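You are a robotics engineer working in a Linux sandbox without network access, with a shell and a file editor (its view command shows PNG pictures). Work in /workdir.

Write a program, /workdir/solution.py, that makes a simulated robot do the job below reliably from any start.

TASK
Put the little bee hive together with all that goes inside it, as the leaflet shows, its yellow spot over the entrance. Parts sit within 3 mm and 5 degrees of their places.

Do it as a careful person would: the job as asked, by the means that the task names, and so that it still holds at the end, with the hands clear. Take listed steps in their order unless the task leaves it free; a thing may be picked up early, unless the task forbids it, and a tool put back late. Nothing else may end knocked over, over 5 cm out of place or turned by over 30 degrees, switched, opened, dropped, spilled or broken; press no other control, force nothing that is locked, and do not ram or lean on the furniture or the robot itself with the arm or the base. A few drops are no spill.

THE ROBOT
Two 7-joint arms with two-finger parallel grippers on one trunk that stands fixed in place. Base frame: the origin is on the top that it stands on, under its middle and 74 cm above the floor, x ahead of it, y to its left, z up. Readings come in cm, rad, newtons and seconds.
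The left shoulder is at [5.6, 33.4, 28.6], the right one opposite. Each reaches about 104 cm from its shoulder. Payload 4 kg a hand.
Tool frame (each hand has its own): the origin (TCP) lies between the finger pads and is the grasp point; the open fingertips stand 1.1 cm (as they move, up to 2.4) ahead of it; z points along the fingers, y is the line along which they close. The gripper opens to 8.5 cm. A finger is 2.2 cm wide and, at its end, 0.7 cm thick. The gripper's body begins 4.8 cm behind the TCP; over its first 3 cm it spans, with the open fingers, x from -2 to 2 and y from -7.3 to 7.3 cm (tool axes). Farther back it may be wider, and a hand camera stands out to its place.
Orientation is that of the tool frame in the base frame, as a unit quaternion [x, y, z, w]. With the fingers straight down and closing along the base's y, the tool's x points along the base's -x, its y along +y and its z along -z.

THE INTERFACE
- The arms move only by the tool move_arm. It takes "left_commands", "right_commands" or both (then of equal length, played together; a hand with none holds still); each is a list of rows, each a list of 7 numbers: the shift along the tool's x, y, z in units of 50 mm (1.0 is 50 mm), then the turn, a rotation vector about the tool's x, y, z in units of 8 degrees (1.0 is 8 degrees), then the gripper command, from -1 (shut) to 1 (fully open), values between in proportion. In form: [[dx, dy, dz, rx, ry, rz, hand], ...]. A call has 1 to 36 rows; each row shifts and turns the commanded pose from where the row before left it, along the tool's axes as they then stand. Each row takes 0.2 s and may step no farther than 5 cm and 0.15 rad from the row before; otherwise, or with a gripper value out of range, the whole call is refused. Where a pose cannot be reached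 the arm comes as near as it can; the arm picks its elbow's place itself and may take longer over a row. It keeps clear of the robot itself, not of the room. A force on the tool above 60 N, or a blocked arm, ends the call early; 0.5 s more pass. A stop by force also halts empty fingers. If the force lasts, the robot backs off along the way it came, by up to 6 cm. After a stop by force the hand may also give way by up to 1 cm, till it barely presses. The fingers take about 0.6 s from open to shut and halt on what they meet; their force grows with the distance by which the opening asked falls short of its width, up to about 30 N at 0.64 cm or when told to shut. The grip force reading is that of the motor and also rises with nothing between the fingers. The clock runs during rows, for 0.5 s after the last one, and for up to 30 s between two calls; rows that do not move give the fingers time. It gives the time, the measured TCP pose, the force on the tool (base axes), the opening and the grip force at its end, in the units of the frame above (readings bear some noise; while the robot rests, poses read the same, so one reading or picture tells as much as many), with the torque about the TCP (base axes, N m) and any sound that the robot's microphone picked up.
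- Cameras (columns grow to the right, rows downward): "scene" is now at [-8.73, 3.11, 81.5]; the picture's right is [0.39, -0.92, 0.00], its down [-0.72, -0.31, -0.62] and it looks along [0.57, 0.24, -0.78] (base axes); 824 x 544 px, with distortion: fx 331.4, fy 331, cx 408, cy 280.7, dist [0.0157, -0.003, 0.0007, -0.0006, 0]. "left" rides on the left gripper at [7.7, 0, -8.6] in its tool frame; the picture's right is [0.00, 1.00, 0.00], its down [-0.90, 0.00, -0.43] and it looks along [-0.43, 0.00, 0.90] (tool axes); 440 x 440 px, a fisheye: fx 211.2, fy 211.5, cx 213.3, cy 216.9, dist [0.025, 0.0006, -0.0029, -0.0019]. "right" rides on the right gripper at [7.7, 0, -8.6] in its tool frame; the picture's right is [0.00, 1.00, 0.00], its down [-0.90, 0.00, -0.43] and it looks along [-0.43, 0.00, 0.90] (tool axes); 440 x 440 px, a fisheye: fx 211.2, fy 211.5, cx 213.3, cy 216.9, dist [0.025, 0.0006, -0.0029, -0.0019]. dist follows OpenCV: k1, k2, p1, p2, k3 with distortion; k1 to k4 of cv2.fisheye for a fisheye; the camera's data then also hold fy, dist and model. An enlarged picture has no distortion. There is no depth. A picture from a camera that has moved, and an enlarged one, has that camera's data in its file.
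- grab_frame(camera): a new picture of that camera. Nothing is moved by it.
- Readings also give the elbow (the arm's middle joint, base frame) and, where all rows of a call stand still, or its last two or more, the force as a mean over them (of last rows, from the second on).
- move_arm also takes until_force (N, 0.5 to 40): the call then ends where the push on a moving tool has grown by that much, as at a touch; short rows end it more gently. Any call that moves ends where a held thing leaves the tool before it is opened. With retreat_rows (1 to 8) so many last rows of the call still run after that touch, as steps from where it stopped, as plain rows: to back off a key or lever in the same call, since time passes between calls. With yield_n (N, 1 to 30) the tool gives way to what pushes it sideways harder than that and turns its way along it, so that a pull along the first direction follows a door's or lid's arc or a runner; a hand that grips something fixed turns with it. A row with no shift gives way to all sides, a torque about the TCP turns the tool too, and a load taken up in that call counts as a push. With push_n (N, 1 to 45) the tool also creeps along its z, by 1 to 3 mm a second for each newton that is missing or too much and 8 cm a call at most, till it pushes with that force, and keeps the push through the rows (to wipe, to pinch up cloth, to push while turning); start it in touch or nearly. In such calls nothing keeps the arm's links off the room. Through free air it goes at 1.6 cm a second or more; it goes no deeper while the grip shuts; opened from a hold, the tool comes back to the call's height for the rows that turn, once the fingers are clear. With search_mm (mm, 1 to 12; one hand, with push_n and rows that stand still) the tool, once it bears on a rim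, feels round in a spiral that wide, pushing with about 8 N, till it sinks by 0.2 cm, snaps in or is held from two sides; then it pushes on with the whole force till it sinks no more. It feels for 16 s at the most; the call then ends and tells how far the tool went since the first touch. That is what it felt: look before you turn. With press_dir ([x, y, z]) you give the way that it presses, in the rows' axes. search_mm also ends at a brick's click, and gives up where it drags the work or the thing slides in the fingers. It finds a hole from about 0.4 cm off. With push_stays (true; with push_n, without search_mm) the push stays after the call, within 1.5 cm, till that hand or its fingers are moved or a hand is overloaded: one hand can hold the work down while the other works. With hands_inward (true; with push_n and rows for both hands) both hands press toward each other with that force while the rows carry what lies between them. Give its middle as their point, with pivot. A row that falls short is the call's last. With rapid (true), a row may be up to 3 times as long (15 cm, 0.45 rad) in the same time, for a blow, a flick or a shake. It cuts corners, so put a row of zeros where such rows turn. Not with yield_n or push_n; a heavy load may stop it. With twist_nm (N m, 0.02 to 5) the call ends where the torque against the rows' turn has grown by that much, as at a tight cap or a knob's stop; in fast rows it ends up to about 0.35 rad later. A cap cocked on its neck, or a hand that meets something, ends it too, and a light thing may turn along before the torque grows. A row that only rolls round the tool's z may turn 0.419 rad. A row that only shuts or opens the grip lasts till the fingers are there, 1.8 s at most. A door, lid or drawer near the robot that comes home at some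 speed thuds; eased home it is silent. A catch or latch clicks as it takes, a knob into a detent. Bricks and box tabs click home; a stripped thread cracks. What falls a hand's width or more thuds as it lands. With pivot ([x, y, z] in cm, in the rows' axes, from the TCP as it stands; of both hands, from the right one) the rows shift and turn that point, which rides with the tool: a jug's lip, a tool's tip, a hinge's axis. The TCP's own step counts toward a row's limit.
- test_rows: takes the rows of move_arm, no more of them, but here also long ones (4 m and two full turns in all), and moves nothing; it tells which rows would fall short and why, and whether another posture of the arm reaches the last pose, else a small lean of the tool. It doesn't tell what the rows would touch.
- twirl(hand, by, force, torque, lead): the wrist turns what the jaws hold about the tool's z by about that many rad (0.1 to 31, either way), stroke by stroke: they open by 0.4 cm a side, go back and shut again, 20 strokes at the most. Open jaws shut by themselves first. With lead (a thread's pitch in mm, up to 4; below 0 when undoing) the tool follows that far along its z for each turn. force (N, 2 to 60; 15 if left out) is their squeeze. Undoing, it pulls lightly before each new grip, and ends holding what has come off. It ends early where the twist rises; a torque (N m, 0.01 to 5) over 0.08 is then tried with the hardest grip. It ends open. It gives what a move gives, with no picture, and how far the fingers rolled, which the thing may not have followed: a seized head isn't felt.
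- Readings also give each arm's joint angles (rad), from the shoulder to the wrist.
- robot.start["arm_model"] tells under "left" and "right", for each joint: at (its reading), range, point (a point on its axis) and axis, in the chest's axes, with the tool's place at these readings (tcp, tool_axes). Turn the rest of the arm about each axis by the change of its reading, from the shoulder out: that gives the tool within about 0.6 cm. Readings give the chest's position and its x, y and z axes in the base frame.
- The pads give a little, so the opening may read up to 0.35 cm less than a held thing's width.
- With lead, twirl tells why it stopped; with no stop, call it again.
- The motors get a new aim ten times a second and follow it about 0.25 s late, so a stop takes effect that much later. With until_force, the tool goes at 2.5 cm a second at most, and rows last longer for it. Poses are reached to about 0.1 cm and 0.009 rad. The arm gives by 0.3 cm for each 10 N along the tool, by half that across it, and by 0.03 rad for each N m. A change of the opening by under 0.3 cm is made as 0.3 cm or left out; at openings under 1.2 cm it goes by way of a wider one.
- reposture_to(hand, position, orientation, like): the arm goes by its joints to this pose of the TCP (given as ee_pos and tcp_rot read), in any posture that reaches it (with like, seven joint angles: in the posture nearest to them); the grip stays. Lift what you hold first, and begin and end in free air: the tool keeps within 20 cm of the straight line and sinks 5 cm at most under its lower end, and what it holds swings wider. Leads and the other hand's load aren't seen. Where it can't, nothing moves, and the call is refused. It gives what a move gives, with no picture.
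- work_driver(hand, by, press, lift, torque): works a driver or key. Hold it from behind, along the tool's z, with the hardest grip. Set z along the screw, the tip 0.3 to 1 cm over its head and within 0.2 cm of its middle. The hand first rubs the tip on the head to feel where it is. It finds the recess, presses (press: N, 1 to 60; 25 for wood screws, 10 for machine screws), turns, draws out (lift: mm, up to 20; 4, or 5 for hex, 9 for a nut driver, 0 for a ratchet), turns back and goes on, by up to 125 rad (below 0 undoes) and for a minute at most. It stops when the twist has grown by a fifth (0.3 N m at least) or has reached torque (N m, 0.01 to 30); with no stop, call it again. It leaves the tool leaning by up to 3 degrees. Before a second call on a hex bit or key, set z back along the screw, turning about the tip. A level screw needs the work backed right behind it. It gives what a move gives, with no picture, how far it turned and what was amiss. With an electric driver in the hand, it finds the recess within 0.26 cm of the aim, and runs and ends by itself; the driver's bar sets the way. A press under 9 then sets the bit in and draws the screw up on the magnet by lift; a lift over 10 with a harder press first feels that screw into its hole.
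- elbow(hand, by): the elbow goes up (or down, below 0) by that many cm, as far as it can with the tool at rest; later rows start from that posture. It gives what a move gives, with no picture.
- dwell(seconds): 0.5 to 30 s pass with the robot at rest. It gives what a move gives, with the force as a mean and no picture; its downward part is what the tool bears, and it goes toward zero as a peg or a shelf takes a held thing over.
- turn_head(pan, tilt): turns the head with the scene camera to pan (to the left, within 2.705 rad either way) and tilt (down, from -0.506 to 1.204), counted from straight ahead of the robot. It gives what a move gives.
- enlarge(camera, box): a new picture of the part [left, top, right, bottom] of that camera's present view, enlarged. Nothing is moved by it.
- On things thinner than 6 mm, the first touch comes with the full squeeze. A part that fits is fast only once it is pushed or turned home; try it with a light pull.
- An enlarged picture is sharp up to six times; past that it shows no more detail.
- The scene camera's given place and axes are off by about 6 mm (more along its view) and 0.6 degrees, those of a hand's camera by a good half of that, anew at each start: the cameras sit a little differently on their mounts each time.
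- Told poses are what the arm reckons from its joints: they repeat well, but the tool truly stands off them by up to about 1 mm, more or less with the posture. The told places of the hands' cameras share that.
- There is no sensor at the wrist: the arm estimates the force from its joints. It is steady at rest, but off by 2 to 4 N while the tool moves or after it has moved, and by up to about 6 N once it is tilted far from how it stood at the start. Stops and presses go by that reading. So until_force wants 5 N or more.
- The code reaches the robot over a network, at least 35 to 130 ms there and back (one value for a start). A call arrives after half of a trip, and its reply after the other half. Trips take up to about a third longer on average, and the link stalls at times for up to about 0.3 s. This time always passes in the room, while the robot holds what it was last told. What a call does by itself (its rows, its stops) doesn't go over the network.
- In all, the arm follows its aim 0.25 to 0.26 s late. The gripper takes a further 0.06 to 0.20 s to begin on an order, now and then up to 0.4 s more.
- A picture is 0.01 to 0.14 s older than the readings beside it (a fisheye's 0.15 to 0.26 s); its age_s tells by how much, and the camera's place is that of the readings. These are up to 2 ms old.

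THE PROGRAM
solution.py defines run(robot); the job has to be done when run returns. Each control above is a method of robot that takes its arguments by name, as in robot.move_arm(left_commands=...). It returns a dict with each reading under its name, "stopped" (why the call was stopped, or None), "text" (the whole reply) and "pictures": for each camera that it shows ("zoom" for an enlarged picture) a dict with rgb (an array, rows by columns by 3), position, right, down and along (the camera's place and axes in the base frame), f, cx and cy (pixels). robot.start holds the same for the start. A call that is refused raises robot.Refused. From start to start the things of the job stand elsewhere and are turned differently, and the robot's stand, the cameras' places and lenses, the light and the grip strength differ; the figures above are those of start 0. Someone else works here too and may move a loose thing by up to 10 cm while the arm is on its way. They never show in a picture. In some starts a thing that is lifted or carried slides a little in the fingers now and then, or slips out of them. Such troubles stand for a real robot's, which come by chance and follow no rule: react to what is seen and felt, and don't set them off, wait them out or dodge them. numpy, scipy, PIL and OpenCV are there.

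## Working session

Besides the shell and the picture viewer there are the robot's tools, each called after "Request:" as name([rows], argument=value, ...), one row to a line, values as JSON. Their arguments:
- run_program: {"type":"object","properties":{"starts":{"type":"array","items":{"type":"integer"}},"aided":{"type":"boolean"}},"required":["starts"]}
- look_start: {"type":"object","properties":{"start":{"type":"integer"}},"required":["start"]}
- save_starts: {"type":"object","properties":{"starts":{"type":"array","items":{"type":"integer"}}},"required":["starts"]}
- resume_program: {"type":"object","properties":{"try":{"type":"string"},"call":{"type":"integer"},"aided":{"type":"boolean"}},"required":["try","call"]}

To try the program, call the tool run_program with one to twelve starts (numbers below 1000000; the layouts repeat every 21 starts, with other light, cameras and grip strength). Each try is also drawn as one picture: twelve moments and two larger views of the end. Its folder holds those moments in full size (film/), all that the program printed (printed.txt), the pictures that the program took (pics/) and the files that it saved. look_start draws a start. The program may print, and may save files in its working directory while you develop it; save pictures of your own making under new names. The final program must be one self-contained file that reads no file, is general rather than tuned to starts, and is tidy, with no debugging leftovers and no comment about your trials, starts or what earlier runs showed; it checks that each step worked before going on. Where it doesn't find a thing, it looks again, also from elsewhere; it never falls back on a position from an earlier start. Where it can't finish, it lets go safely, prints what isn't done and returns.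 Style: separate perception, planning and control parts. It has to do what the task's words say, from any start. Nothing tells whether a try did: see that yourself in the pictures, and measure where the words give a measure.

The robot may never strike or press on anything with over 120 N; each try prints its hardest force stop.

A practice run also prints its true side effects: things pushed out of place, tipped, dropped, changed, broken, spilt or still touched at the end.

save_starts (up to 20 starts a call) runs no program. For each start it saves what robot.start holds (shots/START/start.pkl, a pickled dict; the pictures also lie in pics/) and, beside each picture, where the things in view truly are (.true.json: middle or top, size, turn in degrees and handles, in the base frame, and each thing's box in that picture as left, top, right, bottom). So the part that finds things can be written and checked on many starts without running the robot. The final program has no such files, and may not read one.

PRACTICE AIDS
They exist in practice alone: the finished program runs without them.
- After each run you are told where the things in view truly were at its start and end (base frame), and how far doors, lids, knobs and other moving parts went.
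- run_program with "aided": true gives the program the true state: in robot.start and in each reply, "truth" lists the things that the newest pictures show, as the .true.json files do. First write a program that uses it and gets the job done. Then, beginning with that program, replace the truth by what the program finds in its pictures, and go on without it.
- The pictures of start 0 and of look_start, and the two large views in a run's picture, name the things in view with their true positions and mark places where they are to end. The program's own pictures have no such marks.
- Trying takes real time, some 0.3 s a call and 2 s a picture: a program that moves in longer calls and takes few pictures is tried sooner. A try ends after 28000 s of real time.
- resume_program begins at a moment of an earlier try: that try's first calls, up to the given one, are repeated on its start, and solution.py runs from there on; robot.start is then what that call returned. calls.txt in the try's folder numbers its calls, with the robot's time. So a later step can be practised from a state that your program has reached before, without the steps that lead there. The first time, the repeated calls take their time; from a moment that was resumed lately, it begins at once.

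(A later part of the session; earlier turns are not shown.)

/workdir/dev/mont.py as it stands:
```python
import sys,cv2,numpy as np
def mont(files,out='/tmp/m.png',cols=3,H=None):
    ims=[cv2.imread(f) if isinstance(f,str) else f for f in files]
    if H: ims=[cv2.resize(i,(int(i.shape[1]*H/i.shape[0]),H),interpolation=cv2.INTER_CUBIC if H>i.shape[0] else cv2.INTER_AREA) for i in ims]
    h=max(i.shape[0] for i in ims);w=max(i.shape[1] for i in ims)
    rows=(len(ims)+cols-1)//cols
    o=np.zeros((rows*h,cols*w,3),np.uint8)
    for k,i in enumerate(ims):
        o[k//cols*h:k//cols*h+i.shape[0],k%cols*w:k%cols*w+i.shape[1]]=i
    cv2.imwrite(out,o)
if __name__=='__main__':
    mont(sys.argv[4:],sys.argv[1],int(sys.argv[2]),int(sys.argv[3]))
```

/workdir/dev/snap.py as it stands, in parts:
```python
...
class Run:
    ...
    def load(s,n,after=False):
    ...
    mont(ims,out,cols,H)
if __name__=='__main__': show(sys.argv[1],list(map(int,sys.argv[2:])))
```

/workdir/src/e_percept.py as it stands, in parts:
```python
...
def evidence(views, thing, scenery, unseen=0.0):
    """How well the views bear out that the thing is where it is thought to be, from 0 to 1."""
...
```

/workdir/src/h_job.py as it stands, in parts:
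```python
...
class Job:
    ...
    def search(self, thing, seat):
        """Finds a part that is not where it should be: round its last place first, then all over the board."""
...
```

```bash
cd /workdir; cat runs/027_start900*/log.txt | grep DROP | cut -c8- | sort -k2,3 -s | awk '{print}' | cut -c1-90
```

```text
DROP 1.1 0.3 15 [ 0.05 -0.03 -1.57] [ 0.06 -0.37 -0.18] 1.0
DROP 1.1 0.3 15 [-0.   -0.05 -1.55] [ 0.04 -0.15 -0.05] -0.1
DROP 1.1 0.3 15 [-0.02  0.02 -1.52] [ 0.04  0.04 -0.22] -0.1
DROP 1.1 0.3 15 [ 0.   -0.02 -1.51] [-0.32 -0.05 -0.31] -0.3
DROP 1.1 0.3 15 [-0.01 -0.01 -1.58] [ 0.59 -0.21 -0.33] -0.4
DROP 1.1 0.3 15 [-0.01  0.03 -1.59] [0.16 0.12 0.03] -0.8
DROP 1.1 0.3 15 [ 0.01  0.01 -1.51] [ 0.16  0.24 -0.07] 0.6
DROP 1.1 0.3 15 [-0.01 -0.04 -1.52] [-0.11  0.   -0.06] -0.4
DROP 1.1 0.3 15 [-0.02  0.04 -1.55] [ 0.16  0.17 -0.55] -1.3
DROP 1.1 0.3 15 [-0.04  0.04 -1.46] [ 0.11 -0.27 -0.42] -1.1
DROP 1.1 0.3 15 [ 0.16  0.05 -1.48] [ 0.01 -0.16  0.08] 1.1
DROP 1.1 0.3 15 [-0.03 -0.   -1.54] [ 0.08 -0.16  0.12] 1.2
DROP 1.1 0.3 15 [-0.05 -0.07 -1.6 ] [-0.05  0.23 -0.16] 1.5
DROP 1.1 0.3 15 [-0.01 -0.06 -1.58] [ 0.21 -0.32  0.46] 1.7
DROP 1.1 0.3 15 [ 0.01 -0.03 -1.51] [-0.08 -0.25  0.07] 1.7
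DROP 1.1 0.5 15 [-0.08 -0.05 -1.62] [ 0.28 -0.25  0.25] -0.7
DROP 1.1 0.5 15 [-0.01 -0.06 -1.52] [ 0.25  0.12 -0.07] -0.2
DROP 1.1 0.5 15 [-0.07 -0.04 -1.53] [ 0.05 -0.31 -0.28] 0.4
DROP 1.1 0.5 15 [-0.01  0.01 -1.61] [ 0.3  -0.34 -0.02] -1.0
DROP 1.1 0.5 15 [-0.02  0.05 -1.5 ] [ 0.43  0.25 -0.25] -0.6
DROP 1.1 0.5 15 [-0.02 -0.05 -1.49] [-0.2  -0.4  -0.23] -0.0
DROP 1.1 0.5 15 [-0.    0.04 -1.53] [ 0.17 -0.09 -0.39] -0.6
DROP 1.1 0.5 15 [-0.01  0.05 -1.51] [0.01 0.16 0.05] -0.7
DROP 1.1 0.5 15 [ 0.02  0.04 -1.53] [-0.04  0.16 -0.04] -0.5
DROP 1.1 0.5 15 [-0.01  0.03 -1.54] [ 0.26  0.12 -0.38] -1.2
DROP 1.1 0.5 15 [-0.01 -0.   -1.66] [-0.12 -0.25  0.05] 0.4
DROP 1.1 0.5 15 [ 0.16 -0.   -1.57] [-0.08 -0.3   0.22] 0.9
DROP 1.1 0.5 15 [ 0.02 -0.02 -1.47] [-0.07 -0.19  0.09] 1.2
DROP 1.1 0.5 15 [-0.01 -0.04 -1.59] [-0.05 -0.3   0.23] 0.9
DROP 1.1 0.5 15 [-0.02 -0.02 -1.5 ] [-0.07  0.19 -0.03] 1.3
DROP 1.1 1.2 15 [ 0.02 -0.02 -1.5 ] [ 0.54 -0.24  0.15] 0.9
DROP 1.1 1.2 15 [-0.01 -0.06 -1.52] [-0.11 -0.01  0.05] -0.0
DROP 1.1 1.2 15 [-0.01  0.02 -1.5 ] [ 0.27 -0.28 -0.19] -1.0
DROP 1.1 1.2 15 [-0.01 -0.04 -1.46] [ 0.09  0.   -0.09] -0.2
DROP 1.1 1.2 15 [ 0.1   0.11 -1.54] [ 0.03 -0.18 -0.21] -0.6
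DROP 1.1 1.2 15 [ 0.01  0.04 -1.64] [ 0.18  0.15 -0.36] -1.1
DROP 1.1 1.2 15 [-0.    0.04 -1.55] [ 0.06  0.09 -0.06] -0.7
DROP 1.1 1.2 15 [ 0.04  0.12 -1.55] [ 0.11  0.2  -0.35] -1.1
DROP 1.1 1.2 15 [ 0.03  0.08 -1.59] [-0.21  0.04 -0.18] -1.0
DROP 1.1 1.2 15 [ 0.02  0.04 -1.5 ] [ 0.22  0.21 -0.12] -1.5
DROP 1.1 1.2 15 [-0.02 -0.03 -1.58] [-0.13 -0.2  -0.12] 1.6
DROP 1.1 1.2 15 [ 0.04 -0.02 -1.54] [ 0.04 -0.08  0.29] 0.0
DROP 1.1 1.2 15 [-0.05 -0.09 -1.56] [0.15 0.18 0.52] 1.4
DROP 1.1 1.2 15 [-0.03 -0.02 -1.55] [-0.    0.05  0.01] 1.6
DROP 1.7 0.3 15 [-0.05 -0.1  -2.16] [ 0.01 -0.04  0.07] -0.2
DROP 1.7 0.3 15 [ 0.02 -0.02 -2.17] [ 0.46 -0.24 -0.11] -0.4
DROP 1.7 0.3 15 [-0.   -0.07 -2.11] [ 0.06 -0.39 -0.09] -0.4
DROP 1.7 0.3 15 [ 0.03  0.   -2.15] [ 0.13 -0.29  0.2 ] -0.7
DROP 1.7 0.3 15 [-0.01  0.09 -2.17] [-0.13  0.05  0.15] 0.1
DROP 1.7 0.3 15 [ 0.    0.04 -2.12] [ 0.2   0.31 -0.26] -1.2
DROP 1.7 0.3 15 [-0.03  0.03 -2.13] [ 0.22  0.23 -0.05] -0.1
DROP 1.7 0.3 15 [ 0.13  0.1  -2.19] [ 0.19  0.2  -0.05] -1.2
DROP 1.7 0.3 15 [ 0.01  0.07 -2.09] [-0.14  0.2   0.05] -0.9
DROP 1.7 0.3 15 [ 0.01  0.05 -2.11] [-0.1   0.11 -0.07] -1.1
DROP 1.7 0.3 15 [ 0.   -0.04 -2.12] [-0.15 -0.26  0.01] 0.4
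DROP 1.7 0.3 15 [-0.04 -0.08 -2.14] [-0.11  0.26  0.29] 2.3
DROP 1.7 0.3 15 [-0.06 -0.05 -2.15] [-0.07  0.03 -0.09] 1.0
DROP 1.7 0.3 15 [-0.01 -0.02 -2.03] [-0.24  0.05 -0.05] 1.9
DROP 1.7 0.3 15 [-0.01 -0.04 -2.14] [ 0.26 -0.24  0.11] 1.2
DROP 1.7 0.5 15 [ 0.04 -0.09 -2.18] [ 0.43 -0.15  0.52] -0.0
DROP 1.7 0.5 15 [ 0.05 -0.12 -2.2 ] [ 0.3  -0.17  0.12] -0.8
DROP 1.7 0.5 15 [-0.06 -0.1  -2.23] [ 0.3  -0.32 -0.19] -0.5
DROP 1.7 0.5 15 [-0.03 -0.01 -2.14] [ 0.01 -0.11 -0.1 ] -0.3
DROP 1.7 0.5 15 [ 0.02  0.01 -2.13] [0.   0.05 0.21] -0.7
DROP 1.7 0.5 15 [-0.02  0.05 -2.16] [ 0.29 -0.29 -0.34] -1.2
DROP 1.7 0.5 15 [-0.02  0.08 -2.15] [-0.14 -0.01  0.2 ] -1.6
DROP 1.7 0.5 15 [-0.    0.03 -2.14] [ 0.13  0.19 -0.4 ] -1.3
DROP 1.7 0.5 15 [ 0.    0.08 -2.11] [-0.01  0.3  -0.54] -0.8
DROP 1.7 0.5 15 [ 0.02  0.06 -2.12] [-0.01  0.2   0.01] -0.9
DROP 1.7 0.5 15 [-0.03 -0.03 -2.11] [-0.03 -0.22  0.05] 0.4
DROP 1.7 0.5 15 [ 0.21  0.01 -2.16] [ 0.15 -0.26  0.06] 2.8
DROP 1.7 0.5 15 [ 0.01 -0.03 -2.14] [ 0.15 -0.21  0.02] 2.1
DROP 1.7 0.5 15 [ 0.02 -0.08 -2.2 ] [ 0.06 -0.18  0.24] 0.7
DROP 1.7 1.2 15 [-0.05 -0.04 -2.1 ] [ 0.03  0.06 -0.38] -0.8
DROP 1.7 1.2 15 [ 0.08 -0.01 -2.18] [ 0.14 -0.32 -0.12] -0.9
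DROP 1.7 1.2 15 [-0.01 -0.03 -2.09] [ 0.18  0.09 -0.18] -0.2
DROP 1.7 1.2 15 [-0.06 -0.1  -2.2 ] [ 0.57  0.27 -0.26] -0.2
DROP 1.7 1.2 15 [-0.   -0.   -2.15] [-0.09  0.14  0.09] 0.3
DROP 1.7 1.2 15 [-0.01  0.04 -2.11] [ 0.17  0.19 -0.27] -1.1
DROP 1.7 1.2 15 [ 0.02  0.02 -2.16] [ 0.18  0.22 -0.06] -0.1
DROP 1.7 1.2 15 [-0.    0.06 -2.07] [ 0.07 -0.12 -0.14] -1.0
DROP 1.7 1.2 15 [ 0.02  0.04 -2.1 ] [0.19 0.17 0.06] -0.9
DROP 1.7 1.2 15 [ 0.    0.07 -2.2 ] [-0.21  0.06 -0.28] -1.3
DROP 1.7 1.2 15 [ 0.01 -0.02 -2.13] [ 0.08 -0.25  0.43] 2.5
DROP 1.7 1.2 15 [-0.02 -0.02 -2.17] [-0.17 -0.1   0.07] 0.5
DROP 1.7 1.2 15 [ 0.01 -0.01 -2.08] [-0.13 -0.26  0.19] 1.5
DROP 1.7 1.2 15 [-0.02 -0.05 -2.15] [ 0.04 -0.17  0.31] 1.4
```

```bash
cd /workdir; awk '/===== excluder/,/===== frame/' runs/027_start36/log.txt | grep -v "refresh\|confirm\|feel T" | cut -c1-225 | head -90;  awk '/===== fondant/,/===== crown/' runs/027_start36/log.txt | tail -11| cut -c1-225
```

```text
 157.8 ===== excluder
 157.8  plan right [52.08 21.16  2.1 ] [  0. -23.   0.] [ -0. -23.  -0.] w 0.4 open 2.4
 157.8  > pick
 173.2  grasped 0.36 38.7 F [-0.7 -1.1  2.9]
 173.2  > carry
 180.1   #20 measure True excluder [52.08 21.22 22.01] [ 0.2 -0.1 -0.3] moved [0.05 0.04 0.05] ev 0.76 [0.57, 0.7, 0.83] hive 0.82 true [52.1, 21.2, 22.0] y90.0 t0 err [-0.02  0.02  0.01] cpu 1.4
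 180.1    held miss [ 0.01  0.07 13.86] tilt 0.2 turn 0.1 true [ 0.08  0.1  13.85]
 183.3   #21 measure True excluder [52.08 21.15 20.31] [ 0.2 -0.  -0.3] moved [ 0.02  0.01 -0.01] ev 0.73 [0.61, 0.67, 0.81] hive 0.80 true [52.0, 21.1, 20.3] y90.0 t0 err [0.08 0.05 0.01] cpu 1.4
 183.3    held miss [ 0.01 -0.01 12.16] tilt 0.2 turn 0.1 true [-0.02  0.   12.15]
 183.3    settle [ 0.01 -0.02 -0.04] 0.004
 183.3  align True
 194.0  slide True
 196.6   #22 measure False excluder [52.11 21.21  8.09] [ 0.4  0.1 -0.2] moved [ 0.06  0.04 -0.1 ] ev 0.36 [0.79, 0.41, 0.1] hive 0.81 true [52.0, 21.1, 8.2] y90.0 t0 err [ 0.11  0.11 -0.11] cpu 1.3
 196.6 !! Setback measure the held part or the hive cannot be made out
 196.6  > put_down
 196.6  > carry
 212.4  > let_go
 215.4  > search
 223.7   #23 recover True excluder [66.62 -1.    6.95] [ -0.    0.  179.6] moved [ 0.08 -0.1  -0.01] ev 0.59 [0.82, 0.58, 0.43, 0.83]  true [66.5, -0.9, 7.0] y90.0 t0 err [ 0.12 -0.1  -0.05] cpu 14.4
 223.7 !! found excluder [66.62 -1.    6.95] [ -0.    0.  179.6] rr [ 0.12 -0.1  -0.05]
 223.7  plan right [52.08 21.15  2.1 ] [ -0. -23.  -0.] [ -0. -23.  -0.] w 0.4 open 2.4
 223.7  > pick
 251.9  grasped 0.36 38.5 F [-1.1  0.7  0.3]
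 251.9  > carry
 258.8   #27 measure True excluder [52.21 21.21 22.  ] [ -0.1  -0.2 179.6] moved [0.04 0.06 0.05] ev 0.76 [0.65, 0.68, 0.85] hive 0.82 true [52.2, 21.2, 22.0] y90.0 t0 err [0.01 0.01 0.  ] cpu 1.3
 258.8    held miss [-0.15 -0.07 13.85] tilt 0.2 turn 0.0 true [ 0.18  0.1  13.85]
 262.0   #28 measure True excluder [52.04 21.1  20.33] [ -0.1  -0.2 179.6] moved [0.02 0.01 0.  ] ev 0.74 [0.68, 0.67, 0.83] hive 0.80 true [52.0, 21.1, 20.3] y90.0 t0 err [0.04 0.   0.03] cpu 1.3
 262.0    held miss [ 0.03  0.04 12.18] tilt 0.1 turn 0.0 true [-0.02  0.   12.15]
 262.0    settle [-0.03 -0.04 -0.02] 0.003
 262.0  align True
 272.6  slide True
 274.6   #29 measure False excluder [52.18 21.1   8.12] [ -0.6  -0.1 179.8] moved [ 0.04  0.04 -0.07] ev 0.35 [0.85, 0.4, 0.11] hive 0.80 true [52.1, 21.0, 8.2] y90.0 t0 err [ 0.08  0.1  -0.08] cpu 1.4
 274.6 !! Setback measure the held part or the hive cannot be made out
 274.6  > put_down
 274.6  > carry
 290.8  > let_go
 294.2  > search
 306.1   #30 recover True excluder [66.51 -1.1   6.79] [ 1.6 -0.2 -0.6] moved [-0.02 -0.25 -0.65] ev 0.63 [0.49, 0.75, 0.54, 0.84]  true [66.5, -1.1, 7.0] y89.0 t2 err [ 0.01  0.   -0.21] cpu 15.0
 306.1 !! found excluder [66.51 -1.1   6.79] [ 1.6 -0.2 -0.6] rr [ 0.01  0.   -0.21]
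 306.1  plan right [52.06 21.12  2.1 ] [  1. -32.  -1.] [ -0. -32.  -0.] w 0.4 open 2.4
 306.1  > pick
 334.3  grasped 0.36 38.6 F [-1.2 -1.6  2.9]
 334.3  > carry
 337.8    stop: stopped in row 8 (right hand): the held thing left the tool; the commanded pose is now the [[-0.7, -0.3, -0.2]]
 337.8 !! Setback go the part slipped out
 337.8  > back_off
 340.2  > search
 356.6   #34 recover True excluder [66.37 -1.03  6.95] [-0.  -0.  -0.2] moved [-0.27 -0.05 -0.15] ev 0.66 [0.81, 0.55, 0.49, 0.88]  true [66.4, -1.1, 7.0] y90.0 t0 err [-0.03  0.07 -0.05] cpu 16.3
 356.6 !! found excluder [66.37 -1.03  6.95] [-0.  -0.  -0.2] rr [-0.03  0.07 -0.05]
 356.6  plan right [52.06 21.12  2.1 ] [ -0. -23.  -0.] [ -0. -23.  -0.] w 0.4 open 2.4
 356.6  > pick
 385.0  grasped 0.36 37.9 F [-1.5 -3.1  2.8]
 385.0  > carry
 391.9   #38 measure True excluder [52.09 21.2  22.06] [-0.  -0.1 -0.2] moved [ 0.04  0.05 -0.01] ev 0.77 [0.6, 0.71, 0.85] hive 0.81 true [52.1, 21.2, 22.0] y90.0 t0 err [-0.01  0.    0.06] cpu 1.5
 391.9    held miss [ 0.01  0.09 13.91] tilt 0.1 turn 0.2 true [ 0.08  0.1  13.85]
 395.5   #39 measure True excluder [52.08 21.14 20.33] [-0.1 -0.  -0.7] moved [-0.01  0.02 -0.01] ev 0.73 [0.52, 0.69, 0.8] hive 0.81 true [52.0, 21.1, 20.3] y89.0 t0 err [0.08 0.04 0.03] cpu 1.5
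 395.5    held miss [ 0.03  0.04 12.18] tilt 0.1 turn 0.3 true [-0.02  0.   12.15]
 395.5    settle [ 0.02  0.04 -0.02] 0.005
 395.5  align True
 406.3  slide True
 408.1   #40 measure False excluder [52.07 21.2   7.99] [ 0.3  0.4 -0.3] moved [ 0.04  0.05 -0.17] ev 0.35 [0.8, 0.4, 0.13] hive 0.81 true [52.0, 21.1, 8.2] y90.0 t0 err [ 0.07  0.1  -0.21] cpu 1.4
 408.1 !! Setback measure the held part or the hive cannot be made out
 408.1  > put_down
 408.1  > carry
 424.1  > let_go
 427.5  > search
 434.8   #41 recover True excluder [66.45 -1.08  6.77] [-0.1 -0.2 -0.2] moved [ 0.07 -0.15 -0.45] ev 0.68 [0.79, 0.67, 0.55, 0.88]  true [66.4, -1.0, 7.0] y90.0 t0 err [ 0.05 -0.08 -0.23] cpu 15.4
 434.8 !! found excluder [66.45 -1.08  6.77] [-0.1 -0.2 -0.2] rr [ 0.05 -0.08 -0.23]
 434.8  plan right [52.05 21.14  2.1 ] [ -0. -23.  -0.] [ -0. -23.  -0.] w 0.4 open 2.4
 434.8  > pick
 465.3  grasped 0.36 38.6 F [-0.8 -1.5  2.6]
 465.3  > carry
 472.1   #45 measure True excluder [51.6  21.29 19.98] [ 0.2  3.8 -0.2] moved [-0.49  0.06 -2.05] ev 0.73 [0.75, 0.67, 0.81] hive 0.80 true [51.6, 21.2, 20.0] y90.0 t4 err [-0.    0.09 -0.02] cpu 1.3
 472.1    held miss [-0.04  0.13 11.82] tilt 3.8 turn 0.2 true [-0.42  0.1  11.85]
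 475.3   #46 measure True excluder [52.08 21.07 20.39] [-0.5 -0.  -0.7] moved [0.   0.01 0.01] ev 0.73 [0.7, 0.69, 0.79] hive 0.80 true [52.0, 21.0, 20.3] y89.0 t1 err [0.08 0.07 0.09] cpu 1.3
 475.3    held miss [ 0.06  0.   12.24] tilt 0.5 turn 0.3 true [-0.02 -0.1  12.15]
 479.9    settle [ 0.05  0.04 -0.05] 0.007
 479.9  align True
 482.1   #47 measure True excluder [52.18 21.1  19.42] [-0.1 -1.3 -0.6] moved [ 0.11 -0.05  0.02] ev 0.72 [0.74, 0.69, 0.77] hive 0.80 true [52.2, 21.0, 19.4] y89.0 t2 err [-0.02  0.1   0.02] cpu 1.4
 482.1    held miss [ 0.01 -0.02 11.27] tilt 1.3 turn 0.2 true [ 0.18 -0.1  11.25]
 482.1 !! lower failed excluder [ 0.01 -0.02 11.27] tilt 1.3 turn 0.2
 485.8   #48 measure True excluder [51.99 21.17 20.38] [ 0.2 -0.8 -0.1] moved [ 0.07 -0.    0.05] ev 0.74 [0.59, 0.71, 0.79] hive 0.81 true [52.0, 21.1, 20.4] y90.0 t1 err [-0.01  0.07 -0.02] cpu 1.4
 485.8    held miss [-0.05  0.03 12.23] tilt 0.8 turn 0.3 true [ 0.06 -0.   12.25]
 489.6    settle [ 0.05  0.08 -0.06] 0.008
 489.6  align True
 491.8   #49 measure True excluder [51.93 21.17 19.54] [-0.   0.  -0.3] moved [-0.04  0.   -0.04] ev 0.73 [0.76, 0.68, 0.79] hive 0.81 true [51.9, 21.1, 19.5] y90.0 t0 err [0.03 0.07 0.04] cpu 1.4
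 491.8    held miss [-0.02  0.05 11.39] tilt 0.1 turn 0.1 true [-0.04 -0.   11.35]
 491.8 !! lower failed excluder [-0.02  0.05 11.39] tilt 0.1 turn 0.1
 495.2   #50 measure True excluder [52.16 21.04 20.33] [-0.1  0.2 -0.4] moved [-0.01 -0.02 -0.02] ev 0.73 [0.78, 0.68, 0.81] hive 0.80 true [52.1, 21.0, 20.3] y90.0 t0 err [0.06 0.04 0.03] cpu 1.4
 495.2    held miss [ 0.06 -0.06 12.19] tilt 0.3 turn 0.0 true [ 0.   -0.1  12.15]
 763.2    feel True [-0.   -0.09 -0.  ] F [-0.5 -0.2 -0.8]
 763.2   #93 measure True fondant [52.15 23.92 12.85] [  0.5  -0.4 179.4] moved [ 0.    0.03 -0.  ] ev 0.79 [0.91, 0.64, 0.84] hive 0.84 true [52.1, 23.9, 12.8] y89.0 t0 err [0.05 0.02 0.05] cpu 1.7
 763.2    held miss [0.  0.1 2.2] tilt 0.4 turn 0.1 true [0.  0.  2.1]
 766.2    settle [-0.04  0.01  0.03] 0.006
 766.2  centre True
 766.2  lower True
 766.2  > let_go
 769.1   #94 measure True fondant [52.37 23.8  10.71] [ -0.1  -1.1 179.5] moved [ 0.19 -0.21  0.06] ev 0.91 [0.83, 0.97, 0.94] hive 0.83 true [52.3, 23.7, 10.7] y90.0 t0 err [0.07 0.1  0.01] cpu 1.7
 769.1 !! unseated fondant [-0.2   0.24  0.06] tilt 0.7 turn 0.1
 769.1 !! no plan
 769.1 ===== crown
```

```bash
cd /workdir; sed -n 1,266p src/e_percept.py; OMP_NUM_THREADS=1 python3 dev/snap.py 027_start36 22 29
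```

```text
# For each material: the ranges of hue (degrees), saturation and brightness.
COLOURS = {
    "blue": ((175, 230), (0.14, 1), (0.1, 1)),
    "green": ((95, 170), (0.33, 1), (0.08, 1)),
    "red": ((-12, 16), (0.52, 1), (0.2, 1)),
    "orange": ((10, 40), (0.72, 1), (0.1, 1)),
    "yellow": ((38, 64), (0.5, 1), (0.3, 1)),
    "wood": ((12, 44), (0.27, 0.75), (0.15, 1)),
    "wax": ((22, 50), (0.55, 1), (0.08, 1)),
    "cell": ((18, 48), (0.42, 0.9), (0.15, 1)),
    "cream": ((-180, 180), (0, 0.33), (0.42, 1)),
    "white": ((-180, 180), (0, 0.3), (0.38, 1)),
    "tin": ((-180, 180), (0, 0.3), (0.35, 1)),
    "slate": ((-180, 180), (0, 0.25), (0.12, 0.55)),
    "hole": ((-180, 180), (0, 1), (0, 0.25)),
}
COLOURS["grid"] = COLOURS["green"]
WAYS = 8  # edge directions that are told apart


@dataclass(eq=False)
class Thing:
    kind: str
    pose: np.ndarray
    settled: bool = True  # it rests flat on something, so its height and tilt are known
    gripped: bool = False

    @property
    def shape(self):
        return (GRIPPED_SHAPES if self.gripped else SHAPES)[self.kind]

    @property
    def middle(self):
        return transform(self.pose, self.shape.middle)

    @property
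    def corners(self):
        return transform(self.pose, self.shape.corners)


def solids_of(things):
    return [(thing.shape, thing.pose) for thing in things]


def interpolate(image, pixels):
    grid = pixels.reshape(len(pixels), -1, 2).astype(np.float32)
    values = cv2.remap(image, grid, None, cv2.INTER_LINEAR, borderMode=cv2.BORDER_REPLICATE)
    return values.reshape(pixels.shape[:-1] + image.shape[2:])


@dataclass(eq=False)
class Mount:
    """How a camera truly sits against its told place, and how far its bearer may turn off its own."""
    play: float
    error: np.ndarray = field(default_factory=lambda: np.eye(4))


class View:
    """A picture, the place that it was taken from and the robot's own parts that may be in it."""

    def __init__(self, picture, mount, solids, limbs):
        self.rgb, self.lens, self.told = picture["rgb"], Lens(picture), camera_pose(picture)
        self.mount, self.solids, self.limbs = mount, solids, limbs
        self.wobble = np.eye(4)  # how far the arm or head stood off its told pose
        self.maps = {}

    @property
    def place(self):
        return self.told @ self.mount.error @ self.wobble

    def project(self, points):
        return self.lens.pixels(transform(inverse(self.place), points))

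    def scale(self, point):
        """Pixels to a cm at a point."""
        return self.lens.focal[0] / length(point - self.place[:3, 3])

    def depth(self, rays, solids):
        """How far rays from the camera go before they meet the solids or the robot."""
        eye, depth = self.place[:3, 3], np.full(len(rays), np.inf)
        for swell, some in ((0.0, solids), (0.15, self.solids)):
            for shape, frame in some:
                depth = np.minimum(depth, shape.cast(transform(inverse(frame), eye), rays @ frame[:3, :3], swell))
        balls = self.limbs - eye
        along = rays @ balls.T
        met = (along > 0) & ((balls ** 2).sum(1) - along ** 2 < ARM_RADIUS ** 2)
        return np.minimum(depth, np.where(met, along, np.inf).min(1, initial=np.inf))

    def sees(self, points, solids):
        rays = points - self.place[:3, 3]
        shown = self.lens.shows(self.project(points))
        shown[shown] = self.depth(unit(rays[shown]), solids) > length(rays[shown]) - 0.1
        return shown

    def edges_of(self, thing, others):
        """The places and directions of the thing's edge points that are in sight."""
        shown = thing.shape.edges_in_sight(transform(inverse(thing.pose), self.place[:3, 3]))
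        places, ways = transform(thing.pose, thing.shape.edges[0][shown]), thing.shape.edges[1][shown]
        shown = self.sees(places, solids_of(other for other in others if other is not thing))
        return places[shown], ways[shown] @ thing.pose[:3, :3].T

    @cached_property
    def smooth(self):
        return cv2.GaussianBlur(np.log(self.rgb.astype(np.float32) + 25), (0, 0), 0.7)

    def colour_map(self, material):
        """How well each pixel's colour goes with a material, from 0 to 255."""
        if material not in self.maps:
            hsv = cv2.cvtColor(cv2.blur(self.rgb, (3, 3)).astype(np.float32) / 255, cv2.COLOR_RGB2HSV)
            (first, last), *ranges = COLOURS[material]
            off_hue = np.abs((hsv[..., 0] - (first + last) / 2 + 180) % 360 - 180) - (last - first) / 2
            fit = np.clip(1 - off_hue / 8, 0, 1)
            for channel, (low, high) in zip((1, 2), ranges):
                fit *= np.clip(1 - np.maximum(low - hsv[..., channel], hsv[..., channel] - high) / 0.1, 0, 1)
            self.maps[material] = np.rint(255 * fit).astype(np.uint8)
        return self.maps[material]

    def edge_maps(self, slack):
        """For each direction, how strong an edge lies within some pixels of each pixel, from 0 to 255."""
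        slack = min((1, 2, 3, 4, 6, 8, 11, 16), key=lambda level: abs(np.log(level / slack)))
        if slack not in self.maps:
            across, down = (cv2.Sobel(self.smooth, cv2.CV_32F, *order) / 8 for order in ((1, 0), (0, 1)))
            disc = cv2.getStructuringElement(cv2.MORPH_ELLIPSE, (slack | 1, slack | 1))
            maps = []
            for angle in np.arange(WAYS) * np.pi / WAYS:
                step = length(down * np.cos(angle) - across * np.sin(angle))
                drift = length(across * np.cos(angle) + down * np.sin(angle))
                strength = np.maximum(step - 1.5 * drift, 0).astype(np.float32)
                strength = strength ** 2 / (strength ** 2 + 0.05 ** 2)
                maps.append(cv2.GaussianBlur(cv2.dilate(strength, disc), (0, 0), slack / 2.5))
            self.maps[slack] = np.rint(255 * np.array(maps)).astype(np.uint8)
        return self.maps[slack]

    def depth_map(self, solids):
        """The depth of the solids and the robot at every fourth pixel."""
        width, height = self.lens.size
        pixels = np.stack(np.meshgrid(np.arange(1.5, width + 1, 4), np.arange(1.5, height + 1, 4)), -1)
        rays = self.lens.rays(pixels.reshape(-1, 2)) @ self.place[:3, :3].T
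        return self.depth(rays, solids).reshape(pixels.shape[:2])

    def steps_across(self, places, ways, reach):
        """For each edge point: its normal in the picture, and where and how strong the steps of colour along it are."""
        pixels = self.project(places)
        along = unit(self.project(places + 0.02 * ways) - pixels)
        normals = along[:, ::-1] * (-1, 1)
        offsets = steps(int(reach) + 1, 0.5)
        line = pixels[:, None] + normals[:, None] * offsets[:, None]
        colours = sum(interpolate(self.smooth, line + along[:, None] * k) for k in (-2, 0, 2)) / 3
        slope = length(colours[:, 2:] - colours[:, :-2])
        before, here, after = slope[:, :-2], slope[:, 1:-1], slope[:, 2:]
        peak = (here > before) & (here >= after) & (here > 0.02)
        where = offsets[2:-2] + 0.25 * (before - after) / np.minimum(before - 2 * here + after, -1e-6)
        strength = np.where(peak, here / (here + 0.08), 0) ** 2
        best = np.argsort(-strength, axis=1)[:, :6]
        return normals, np.take_along_axis(where * peak, best, 1), np.take_along_axis(strength, best, 1)


# ------------------------------------------------------------------------ fitting edges

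@dataclass
class Freedom:
    """Things that move as one, and how far along and about the axes of a frame they may be off."""
    things: list
    frame: np.ndarray
    spread: tuple


def standing(things, shift=0.5, rise=1e-3):
    return Freedom(things, pose(things[0].middle), (shift, shift, rise, 1e-4, 1e-4, shift / 8))


def unbound(thing):
    return Freedom([thing], pose(thing.middle), (0.4, 0.4, 0.4, 0.05, 0.05, 0.05))


def gripped(thing, tool):
    return Freedom([thing], tool, (0.3, 0.12, 0.3, 0.015, 0.05, 0.015))


def fit(views, freedoms, scenery, blurs=(0.2, 0.1, 0.05), calibrate=False):
    """Moves the free things, and the views a little, until the things' edges lie on those in the pictures."""
    for view in views:
        view.wobble = np.eye(4)
    mounts = list(dict.fromkeys(view.mount for view in views)) if calibrate else []
    spreads = ([freedom.spread for freedom in freedoms] + [(0.05,) * 3 + (view.mount.play,) * 3 for view in views]
               + [(0.8,) * 3 + (0.012,) * 3] * len(mounts))
    slots = {id(unknown): 6 * k + np.arange(6) for k, unknown in enumerate([*freedoms, *views, *mounts])}
    firmness = 1 / np.concatenate(spreads) ** 2
    moved = np.zeros(len(firmness))
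    for blur in blurs:
        readings = []
        for view, freedom in product(views, freedoms):
            cameras = [view, view.mount] if calibrate else [view]
            for thing in freedom.things:
                places, ways = view.edges_of(thing, scenery)
                if len(places) < 6:
                    continue
                scale, pixels = view.scale(places.mean(0)), view.project(places)
                normals, where, strength = view.steps_across(places, ways, max(3, 3 * blur * scale))
                pull = np.stack([((view.project(places + 1e-3 * axis) - pixels) * normals).sum(1) * 1e3
                                 for axis in (X, Y, Z)], 1)
                rates = np.hstack([twist_rates(freedom.frame, places, pull)]
                                  + [-twist_rates(view.place, places, pull)] * len(cameras))
                readings.append((np.concatenate([slots[id(unknown)] for unknown in (freedom, *cameras)]),
                                 rates, where, strength, max(0.8, blur * scale)))
        change = solve_edges(readings, firmness, moved)
        moved += change
        motion = lambda unknown: pose(*change[slots[id(unknown)]].reshape(2, 3))
        for freedom in freedoms:
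            for thing in freedom.things:
                thing.pose = freedom.frame @ motion(freedom) @ inverse(freedom.frame) @ thing.pose
        for view in views:
            view.wobble = view.wobble @ motion(view)
        for mount in mounts:
            mount.error = mount.error @ motion(mount)


def solve_edges(readings, firmness, moved):
    """Least squares in which each edge point is drawn to the steps of colour near it."""
    change = np.zeros(len(moved))
    for _ in range(8):
        normal, right = np.diag(firmness), -firmness * (moved + change)
        for slots, rates, where, strength, width in readings:
            miss = where - (rates @ change[slots])[:, None]
            share = strength * np.exp(-0.5 * (miss / width) ** 2)
            share /= (share.sum(1, keepdims=True) + 0.1) * 5 * width ** 2
            normal[np.ix_(slots, slots)] += rates.T @ (rates * share.sum(1, keepdims=True))
            right[slots] += rates.T @ (share * miss).sum(1)
        change += np.linalg.solve(normal, right)
    return change


def twist_rates(frame, places, pull):
    """How fast edge points move in the picture with a shift and a turn in the frame's axes."""
    pull = pull @ frame[:3, :3]
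    return np.c_[pull, np.cross(transform(inverse(frame), places), pull)]


def evidence(views, thing, scenery, unseen=0.0):
    """How well the views bear out that the thing is where it is thought to be, from 0 to 1."""
    met, colours = [], []
    for view in views:
        places, ways = view.edges_of(thing, scenery)
        if len(places) < 6:
            continue
        _, where, strength = view.steps_across(places, ways, 5)
        width = max(1.0, 0.06 * view.scale(thing.middle))
        met.append((np.minimum(strength / 0.15, 1) * np.exp(-0.5 * (where / width) ** 2)).max(1))
        shown = thing.shape.faces_in_sight(transform(inverse(thing.pose), view.place[:3, 3]))
        places, materials = transform(thing.pose, thing.shape.faces[0][shown]), thing.shape.faces[2][shown]
        shown = view.sees(places, solids_of(other for other in scenery if other is not thing))
        for material in set(materials[shown]):
            colours.append(interpolate(view.colour_map(material), view.project(places[shown & (materials == material)])))
    if sum(map(len, met)) < 15 or not colours:
        return unseen
    return float(np.concatenate(met).mean() * np.sqrt(np.concatenate(colours).mean() / 255))


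# ------------------------------------------------------------------------ searching

CELL = 0.5  # of a map of heights
SIGHT_LINES = np.array([way for way in product(range(-2, 3), repeat=3) if max(map(abs, way)) == 2], float)
```

View /tmp/m.png

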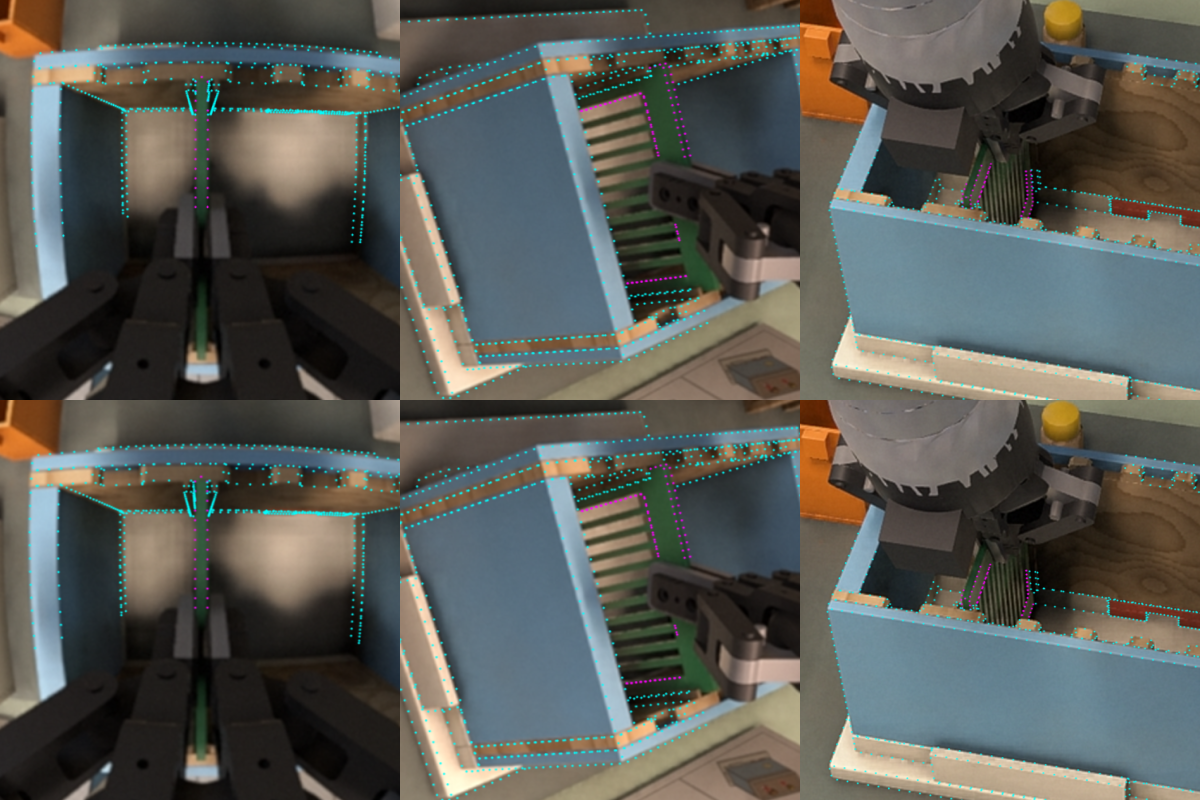

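```bash
cd /workdir; cat > /tmp/ev.py <<'E'
import re,glob,collections,sys
A=collections.defaultdict(list)
for pat in sys.argv[1:]:
  for f in sorted(glob.glob('/workdir/runs/%s*/log.txt'%pat)):
    if 'start900' in f: continue
    for l in open(f):
        m=re.search(r'#(\d+) (measure|confirm) (\w+) (\w+) .* ev (\S+) (\[.*?\]) (hive (\S+))?',l)
        if m:
            A[m[4],m[2]].append((float(m[5]),f.split('/')[3][:3]+'_'+f.split('start')[1].split('/')[0]+'#'+m[1]))
            if m[8]: A['hive',m[4]].append((float(m[8]),f.split('/')[3][:3]+'_'+f.split('start')[1].split('/')[0]+'#'+m[1]))
for k,v in sorted(A.items()):
    v.sort();print(k,len(v),'med %.2f'%v[len(v)//2][0],v[:4])
E
python3 /tmp/ev.py 022 024 026 027
cat > /tmp/d2.py <<'E'
exec(open('/workdir/dev/snap.py').read().split("if __name__")[0])
src=open('/workdir/src/e_percept.py').read();f=src[src.index('def evidence'):src.index('# ------------------------------------------------------------------------ searching')]
exec(f.replace('def evidence','def ev2').replace('set(materials[shown])','set(materials[shown]) - {"grid"}'))
for r in ('027_start36','027_start33','026_start32','024_start26','026_start21'):
    R=Run(r);out=[]
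    for n,d in enumerate(R.snaps):
        if d['thing'] is not None and d['things'][d['thing']][0]=='excluder':
            sc,V,th,d=R.load(n,True);out.append('%s %.2f>%.2f'%(d['name'][0],evidence(V,th,sc.things),ev2(V,th,sc.things)))
    print(r,' '.join(out[:14]))
E
OMP_NUM_THREADS=1 python3 /tmp/d2.py
```

```text
('block', 'confirm') 52 med 0.93 [(0.67, '027_37#7'), (0.79, '022_19#5'), (0.83, '024_27#5'), (0.87, '027_34#5')]
('block', 'measure') 100 med 0.84 [(0.72, '022_19#8'), (0.72, '027_37#9'), (0.73, '027_33#8'), (0.74, '024_27#8')]
('body', 'confirm') 53 med 0.85 [(0.79, '024_24#12'), (0.79, '027_33#11'), (0.8, '022_12#12'), (0.81, '022_17#12')]
('body', 'measure') 100 med 0.84 [(0.81, '024_24#15'), (0.81, '024_24#16'), (0.81, '024_25#15'), (0.82, '024_24#14')]
('cork', 'confirm') 51 med 0.94 [(0.0, '026_32#77'), (0.88, '024_25#83'), (0.89, '022_14#75'), (0.9, '022_17#79')]
('cork', 'measure') 96 med 0.87 [(0.73, '022_19#76'), (0.73, '027_37#78'), (0.75, '022_16#76'), (0.76, '024_25#84')]
('crown', 'confirm') 48 med 0.90 [(0.45, '024_23#68'), (0.81, '022_15#69'), (0.82, '024_28#67'), (0.85, '022_12#67')]
('crown', 'measure') 100 med 0.89 [(0.44, '024_23#69'), (0.46, '024_23#70'), (0.48, '024_23#71'), (0.55, '024_23#72')]
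('excluder', 'confirm') 65 med 0.82 [(0.64, '027_36#43'), (0.66, '027_36#32'), (0.72, '024_26#18'), (0.72, '026_26#18')]
('excluder', 'measure') 120 med 0.75 [(0.35, '027_36#29'), (0.35, '027_36#40'), (0.36, '027_36#22'), (0.41, '024_26#37')]
('feeder', 'confirm') 50 med 0.86 [(0.84, '022_15#55'), (0.84, '024_25#62'), (0.84, '024_27#54'), (0.85, '022_15#56')]
('feeder', 'measure') 96 med 0.81 [(0.75, '024_25#66'), (0.76, '026_21#60'), (0.76, '026_30#58'), (0.76, '027_36#87')]
('fondant', 'confirm') 50 med 0.96 [(0.87, '024_24#63'), (0.93, '022_17#65'), (0.93, '024_24#62'), (0.93, '026_21#64')]
('fondant', 'measure') 96 med 0.90 [(0.69, '024_22#65'), (0.7, '022_16#65'), (0.7, '022_18#65'), (0.7, '027_37#67')]
('frame', 'confirm') 196 med 0.87 [(0.81, '027_33#35'), (0.81, '027_34#36'), (0.82, '024_23#26'), (0.82, '024_23#32')]
('frame', 'measure') 395 med 0.84 [(0.68, '024_27#43'), (0.69, '027_37#53'), (0.75, '024_27#36'), (0.75, '026_26#51')]
('hive', 'block') 100 med 0.79 [(0.73, '027_33#6'), (0.73, '027_33#7'), (0.73, '027_33#8'), (0.75, '024_23#6')]
('hive', 'body') 100 med 0.66 [(0.53, '024_25#15'), (0.54, '027_34#19'), (0.55, '024_23#15'), (0.55, '027_34#20')]
('hive', 'cork') 96 med 0.90 [(0.85, '024_27#76'), (0.85, '024_27#77'), (0.87, '024_27#78'), (0.87, '024_27#79')]
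('hive', 'crown') 100 med 0.83 [(0.64, '024_23#69'), (0.66, '024_23#70'), (0.66, '024_23#71'), (0.77, '024_24#74')]
('hive', 'excluder') 120 med 0.83 [(0.79, '024_24#24'), (0.79, '024_24#25'), (0.8, '024_24#20'), (0.8, '024_24#22')]
('hive', 'feeder') 96 med 0.81 [(0.77, '024_24#57'), (0.77, '024_24#58'), (0.77, '026_21#58'), (0.78, '022_18#55')]
('hive', 'fondant') 96 med 0.83 [(0.78, '024_24#64'), (0.78, '024_24#65'), (0.79, '022_18#62'), (0.79, '022_18#63')]
('hive', 'frame') 395 med 0.79 [(0.72, '022_18#34'), (0.72, '022_18#35'), (0.73, '022_18#42'), (0.73, '022_18#43')]
('hive', 'plug') 97 med 0.90 [(0.86, '024_27#83'), (0.86, '024_27#84'), (0.87, '024_27#85'), (0.87, '024_27#86')]
('hive', 'roof') 96 med 0.84 [(0.74, '026_21#96'), (0.75, '024_24#94'), (0.75, '026_21#95'), (0.76, '022_19#95')]
('plug', 'confirm') 51 med 0.89 [(0.77, '027_34#89'), (0.8, '027_34#90'), (0.81, '027_34#92'), (0.85, '024_27#82')]
('plug', 'measure') 97 med 0.83 [(0.73, '027_34#91'), (0.75, '027_34#93'), (0.76, '027_34#94'), (0.77, '027_33#85')]
('roof', 'confirm') 53 med 0.85 [(0.1, '022_19#88'), (0.13, '024_27#88'), (0.75, '027_33#91'), (0.77, '022_12#89')]
('roof', 'measure') 96 med 0.86 [(0.81, '027_36#119'), (0.81, '027_36#120'), (0.81, '027_36#122'), (0.82, '027_36#121')]
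027_start36 c 0.75>0.75 c 0.80>0.80 m 0.59>0.61 m 0.60>0.62 m 0.32>0.49 r 0.54>0.64 c 0.77>0.77 c 0.72>0.72 m 0.59>0.62 m 0.58>0.60 m 0.29>0.49 r 0.47>0.53 c 0.64>0.77 c 0.74>0.74
027_start33 c 0.83>0.83 c 0.85>0.85 m 0.64>0.70 m 0.65>0.71 m 0.63>0.65 m 0.73>0.77
026_start32 c 0.82>0.82 c 0.86>0.86 m 0.75>0.81 m 0.75>0.79 m 0.76>0.80 m 0.73>0.77 m 0.61>0.74 m 0.68>0.78
024_start26 c 0.73>0.73 c 0.73>0.73 r 0.66>0.69 r 0.61>0.63 r 0.68>0.72 r 0.67>0.71 r 0.67>0.69 r 0.68>0.72 c 0.77>0.78 c 0.79>0.82 m 0.68>0.75 c 0.82>0.92 r 0.70>0.75 c 0.86>0.84
026_start21 c 0.74>0.74 c 0.78>0.78 m 0.60>0.65 m 0.58>0.62 m 0.57>0.65 m 0.68>0.75
```

```bash
cd /workdir; ls; wc -l src/*; ls runs 2>/dev/null | tail -30
```

```text
dev
pics
runs
shots
solution.py
src
start0
   247 src/a_geometry.py
   129 src/b_kit.py
    85 src/c_robot.py
    60 src/d_view.py
   641 src/e_percept.py
   464 src/f_planning.py
   120 src/g_control.py
   423 src/h_job.py
  2169 total
023_start1105
023_start1106
023_start1107
023_start1108
023_start1109
024_start21
024_start22
024_start23
024_start24
024_start25
024_start26
024_start27
024_start28
025_start26
026_start21
026_start26
026_start29
026_start30
026_start31
026_start32
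026_start9001
026_start9002
027_start33
027_start34
027_start35
027_start36
027_start37
027_start9001
027_start9002
027_start9003
```

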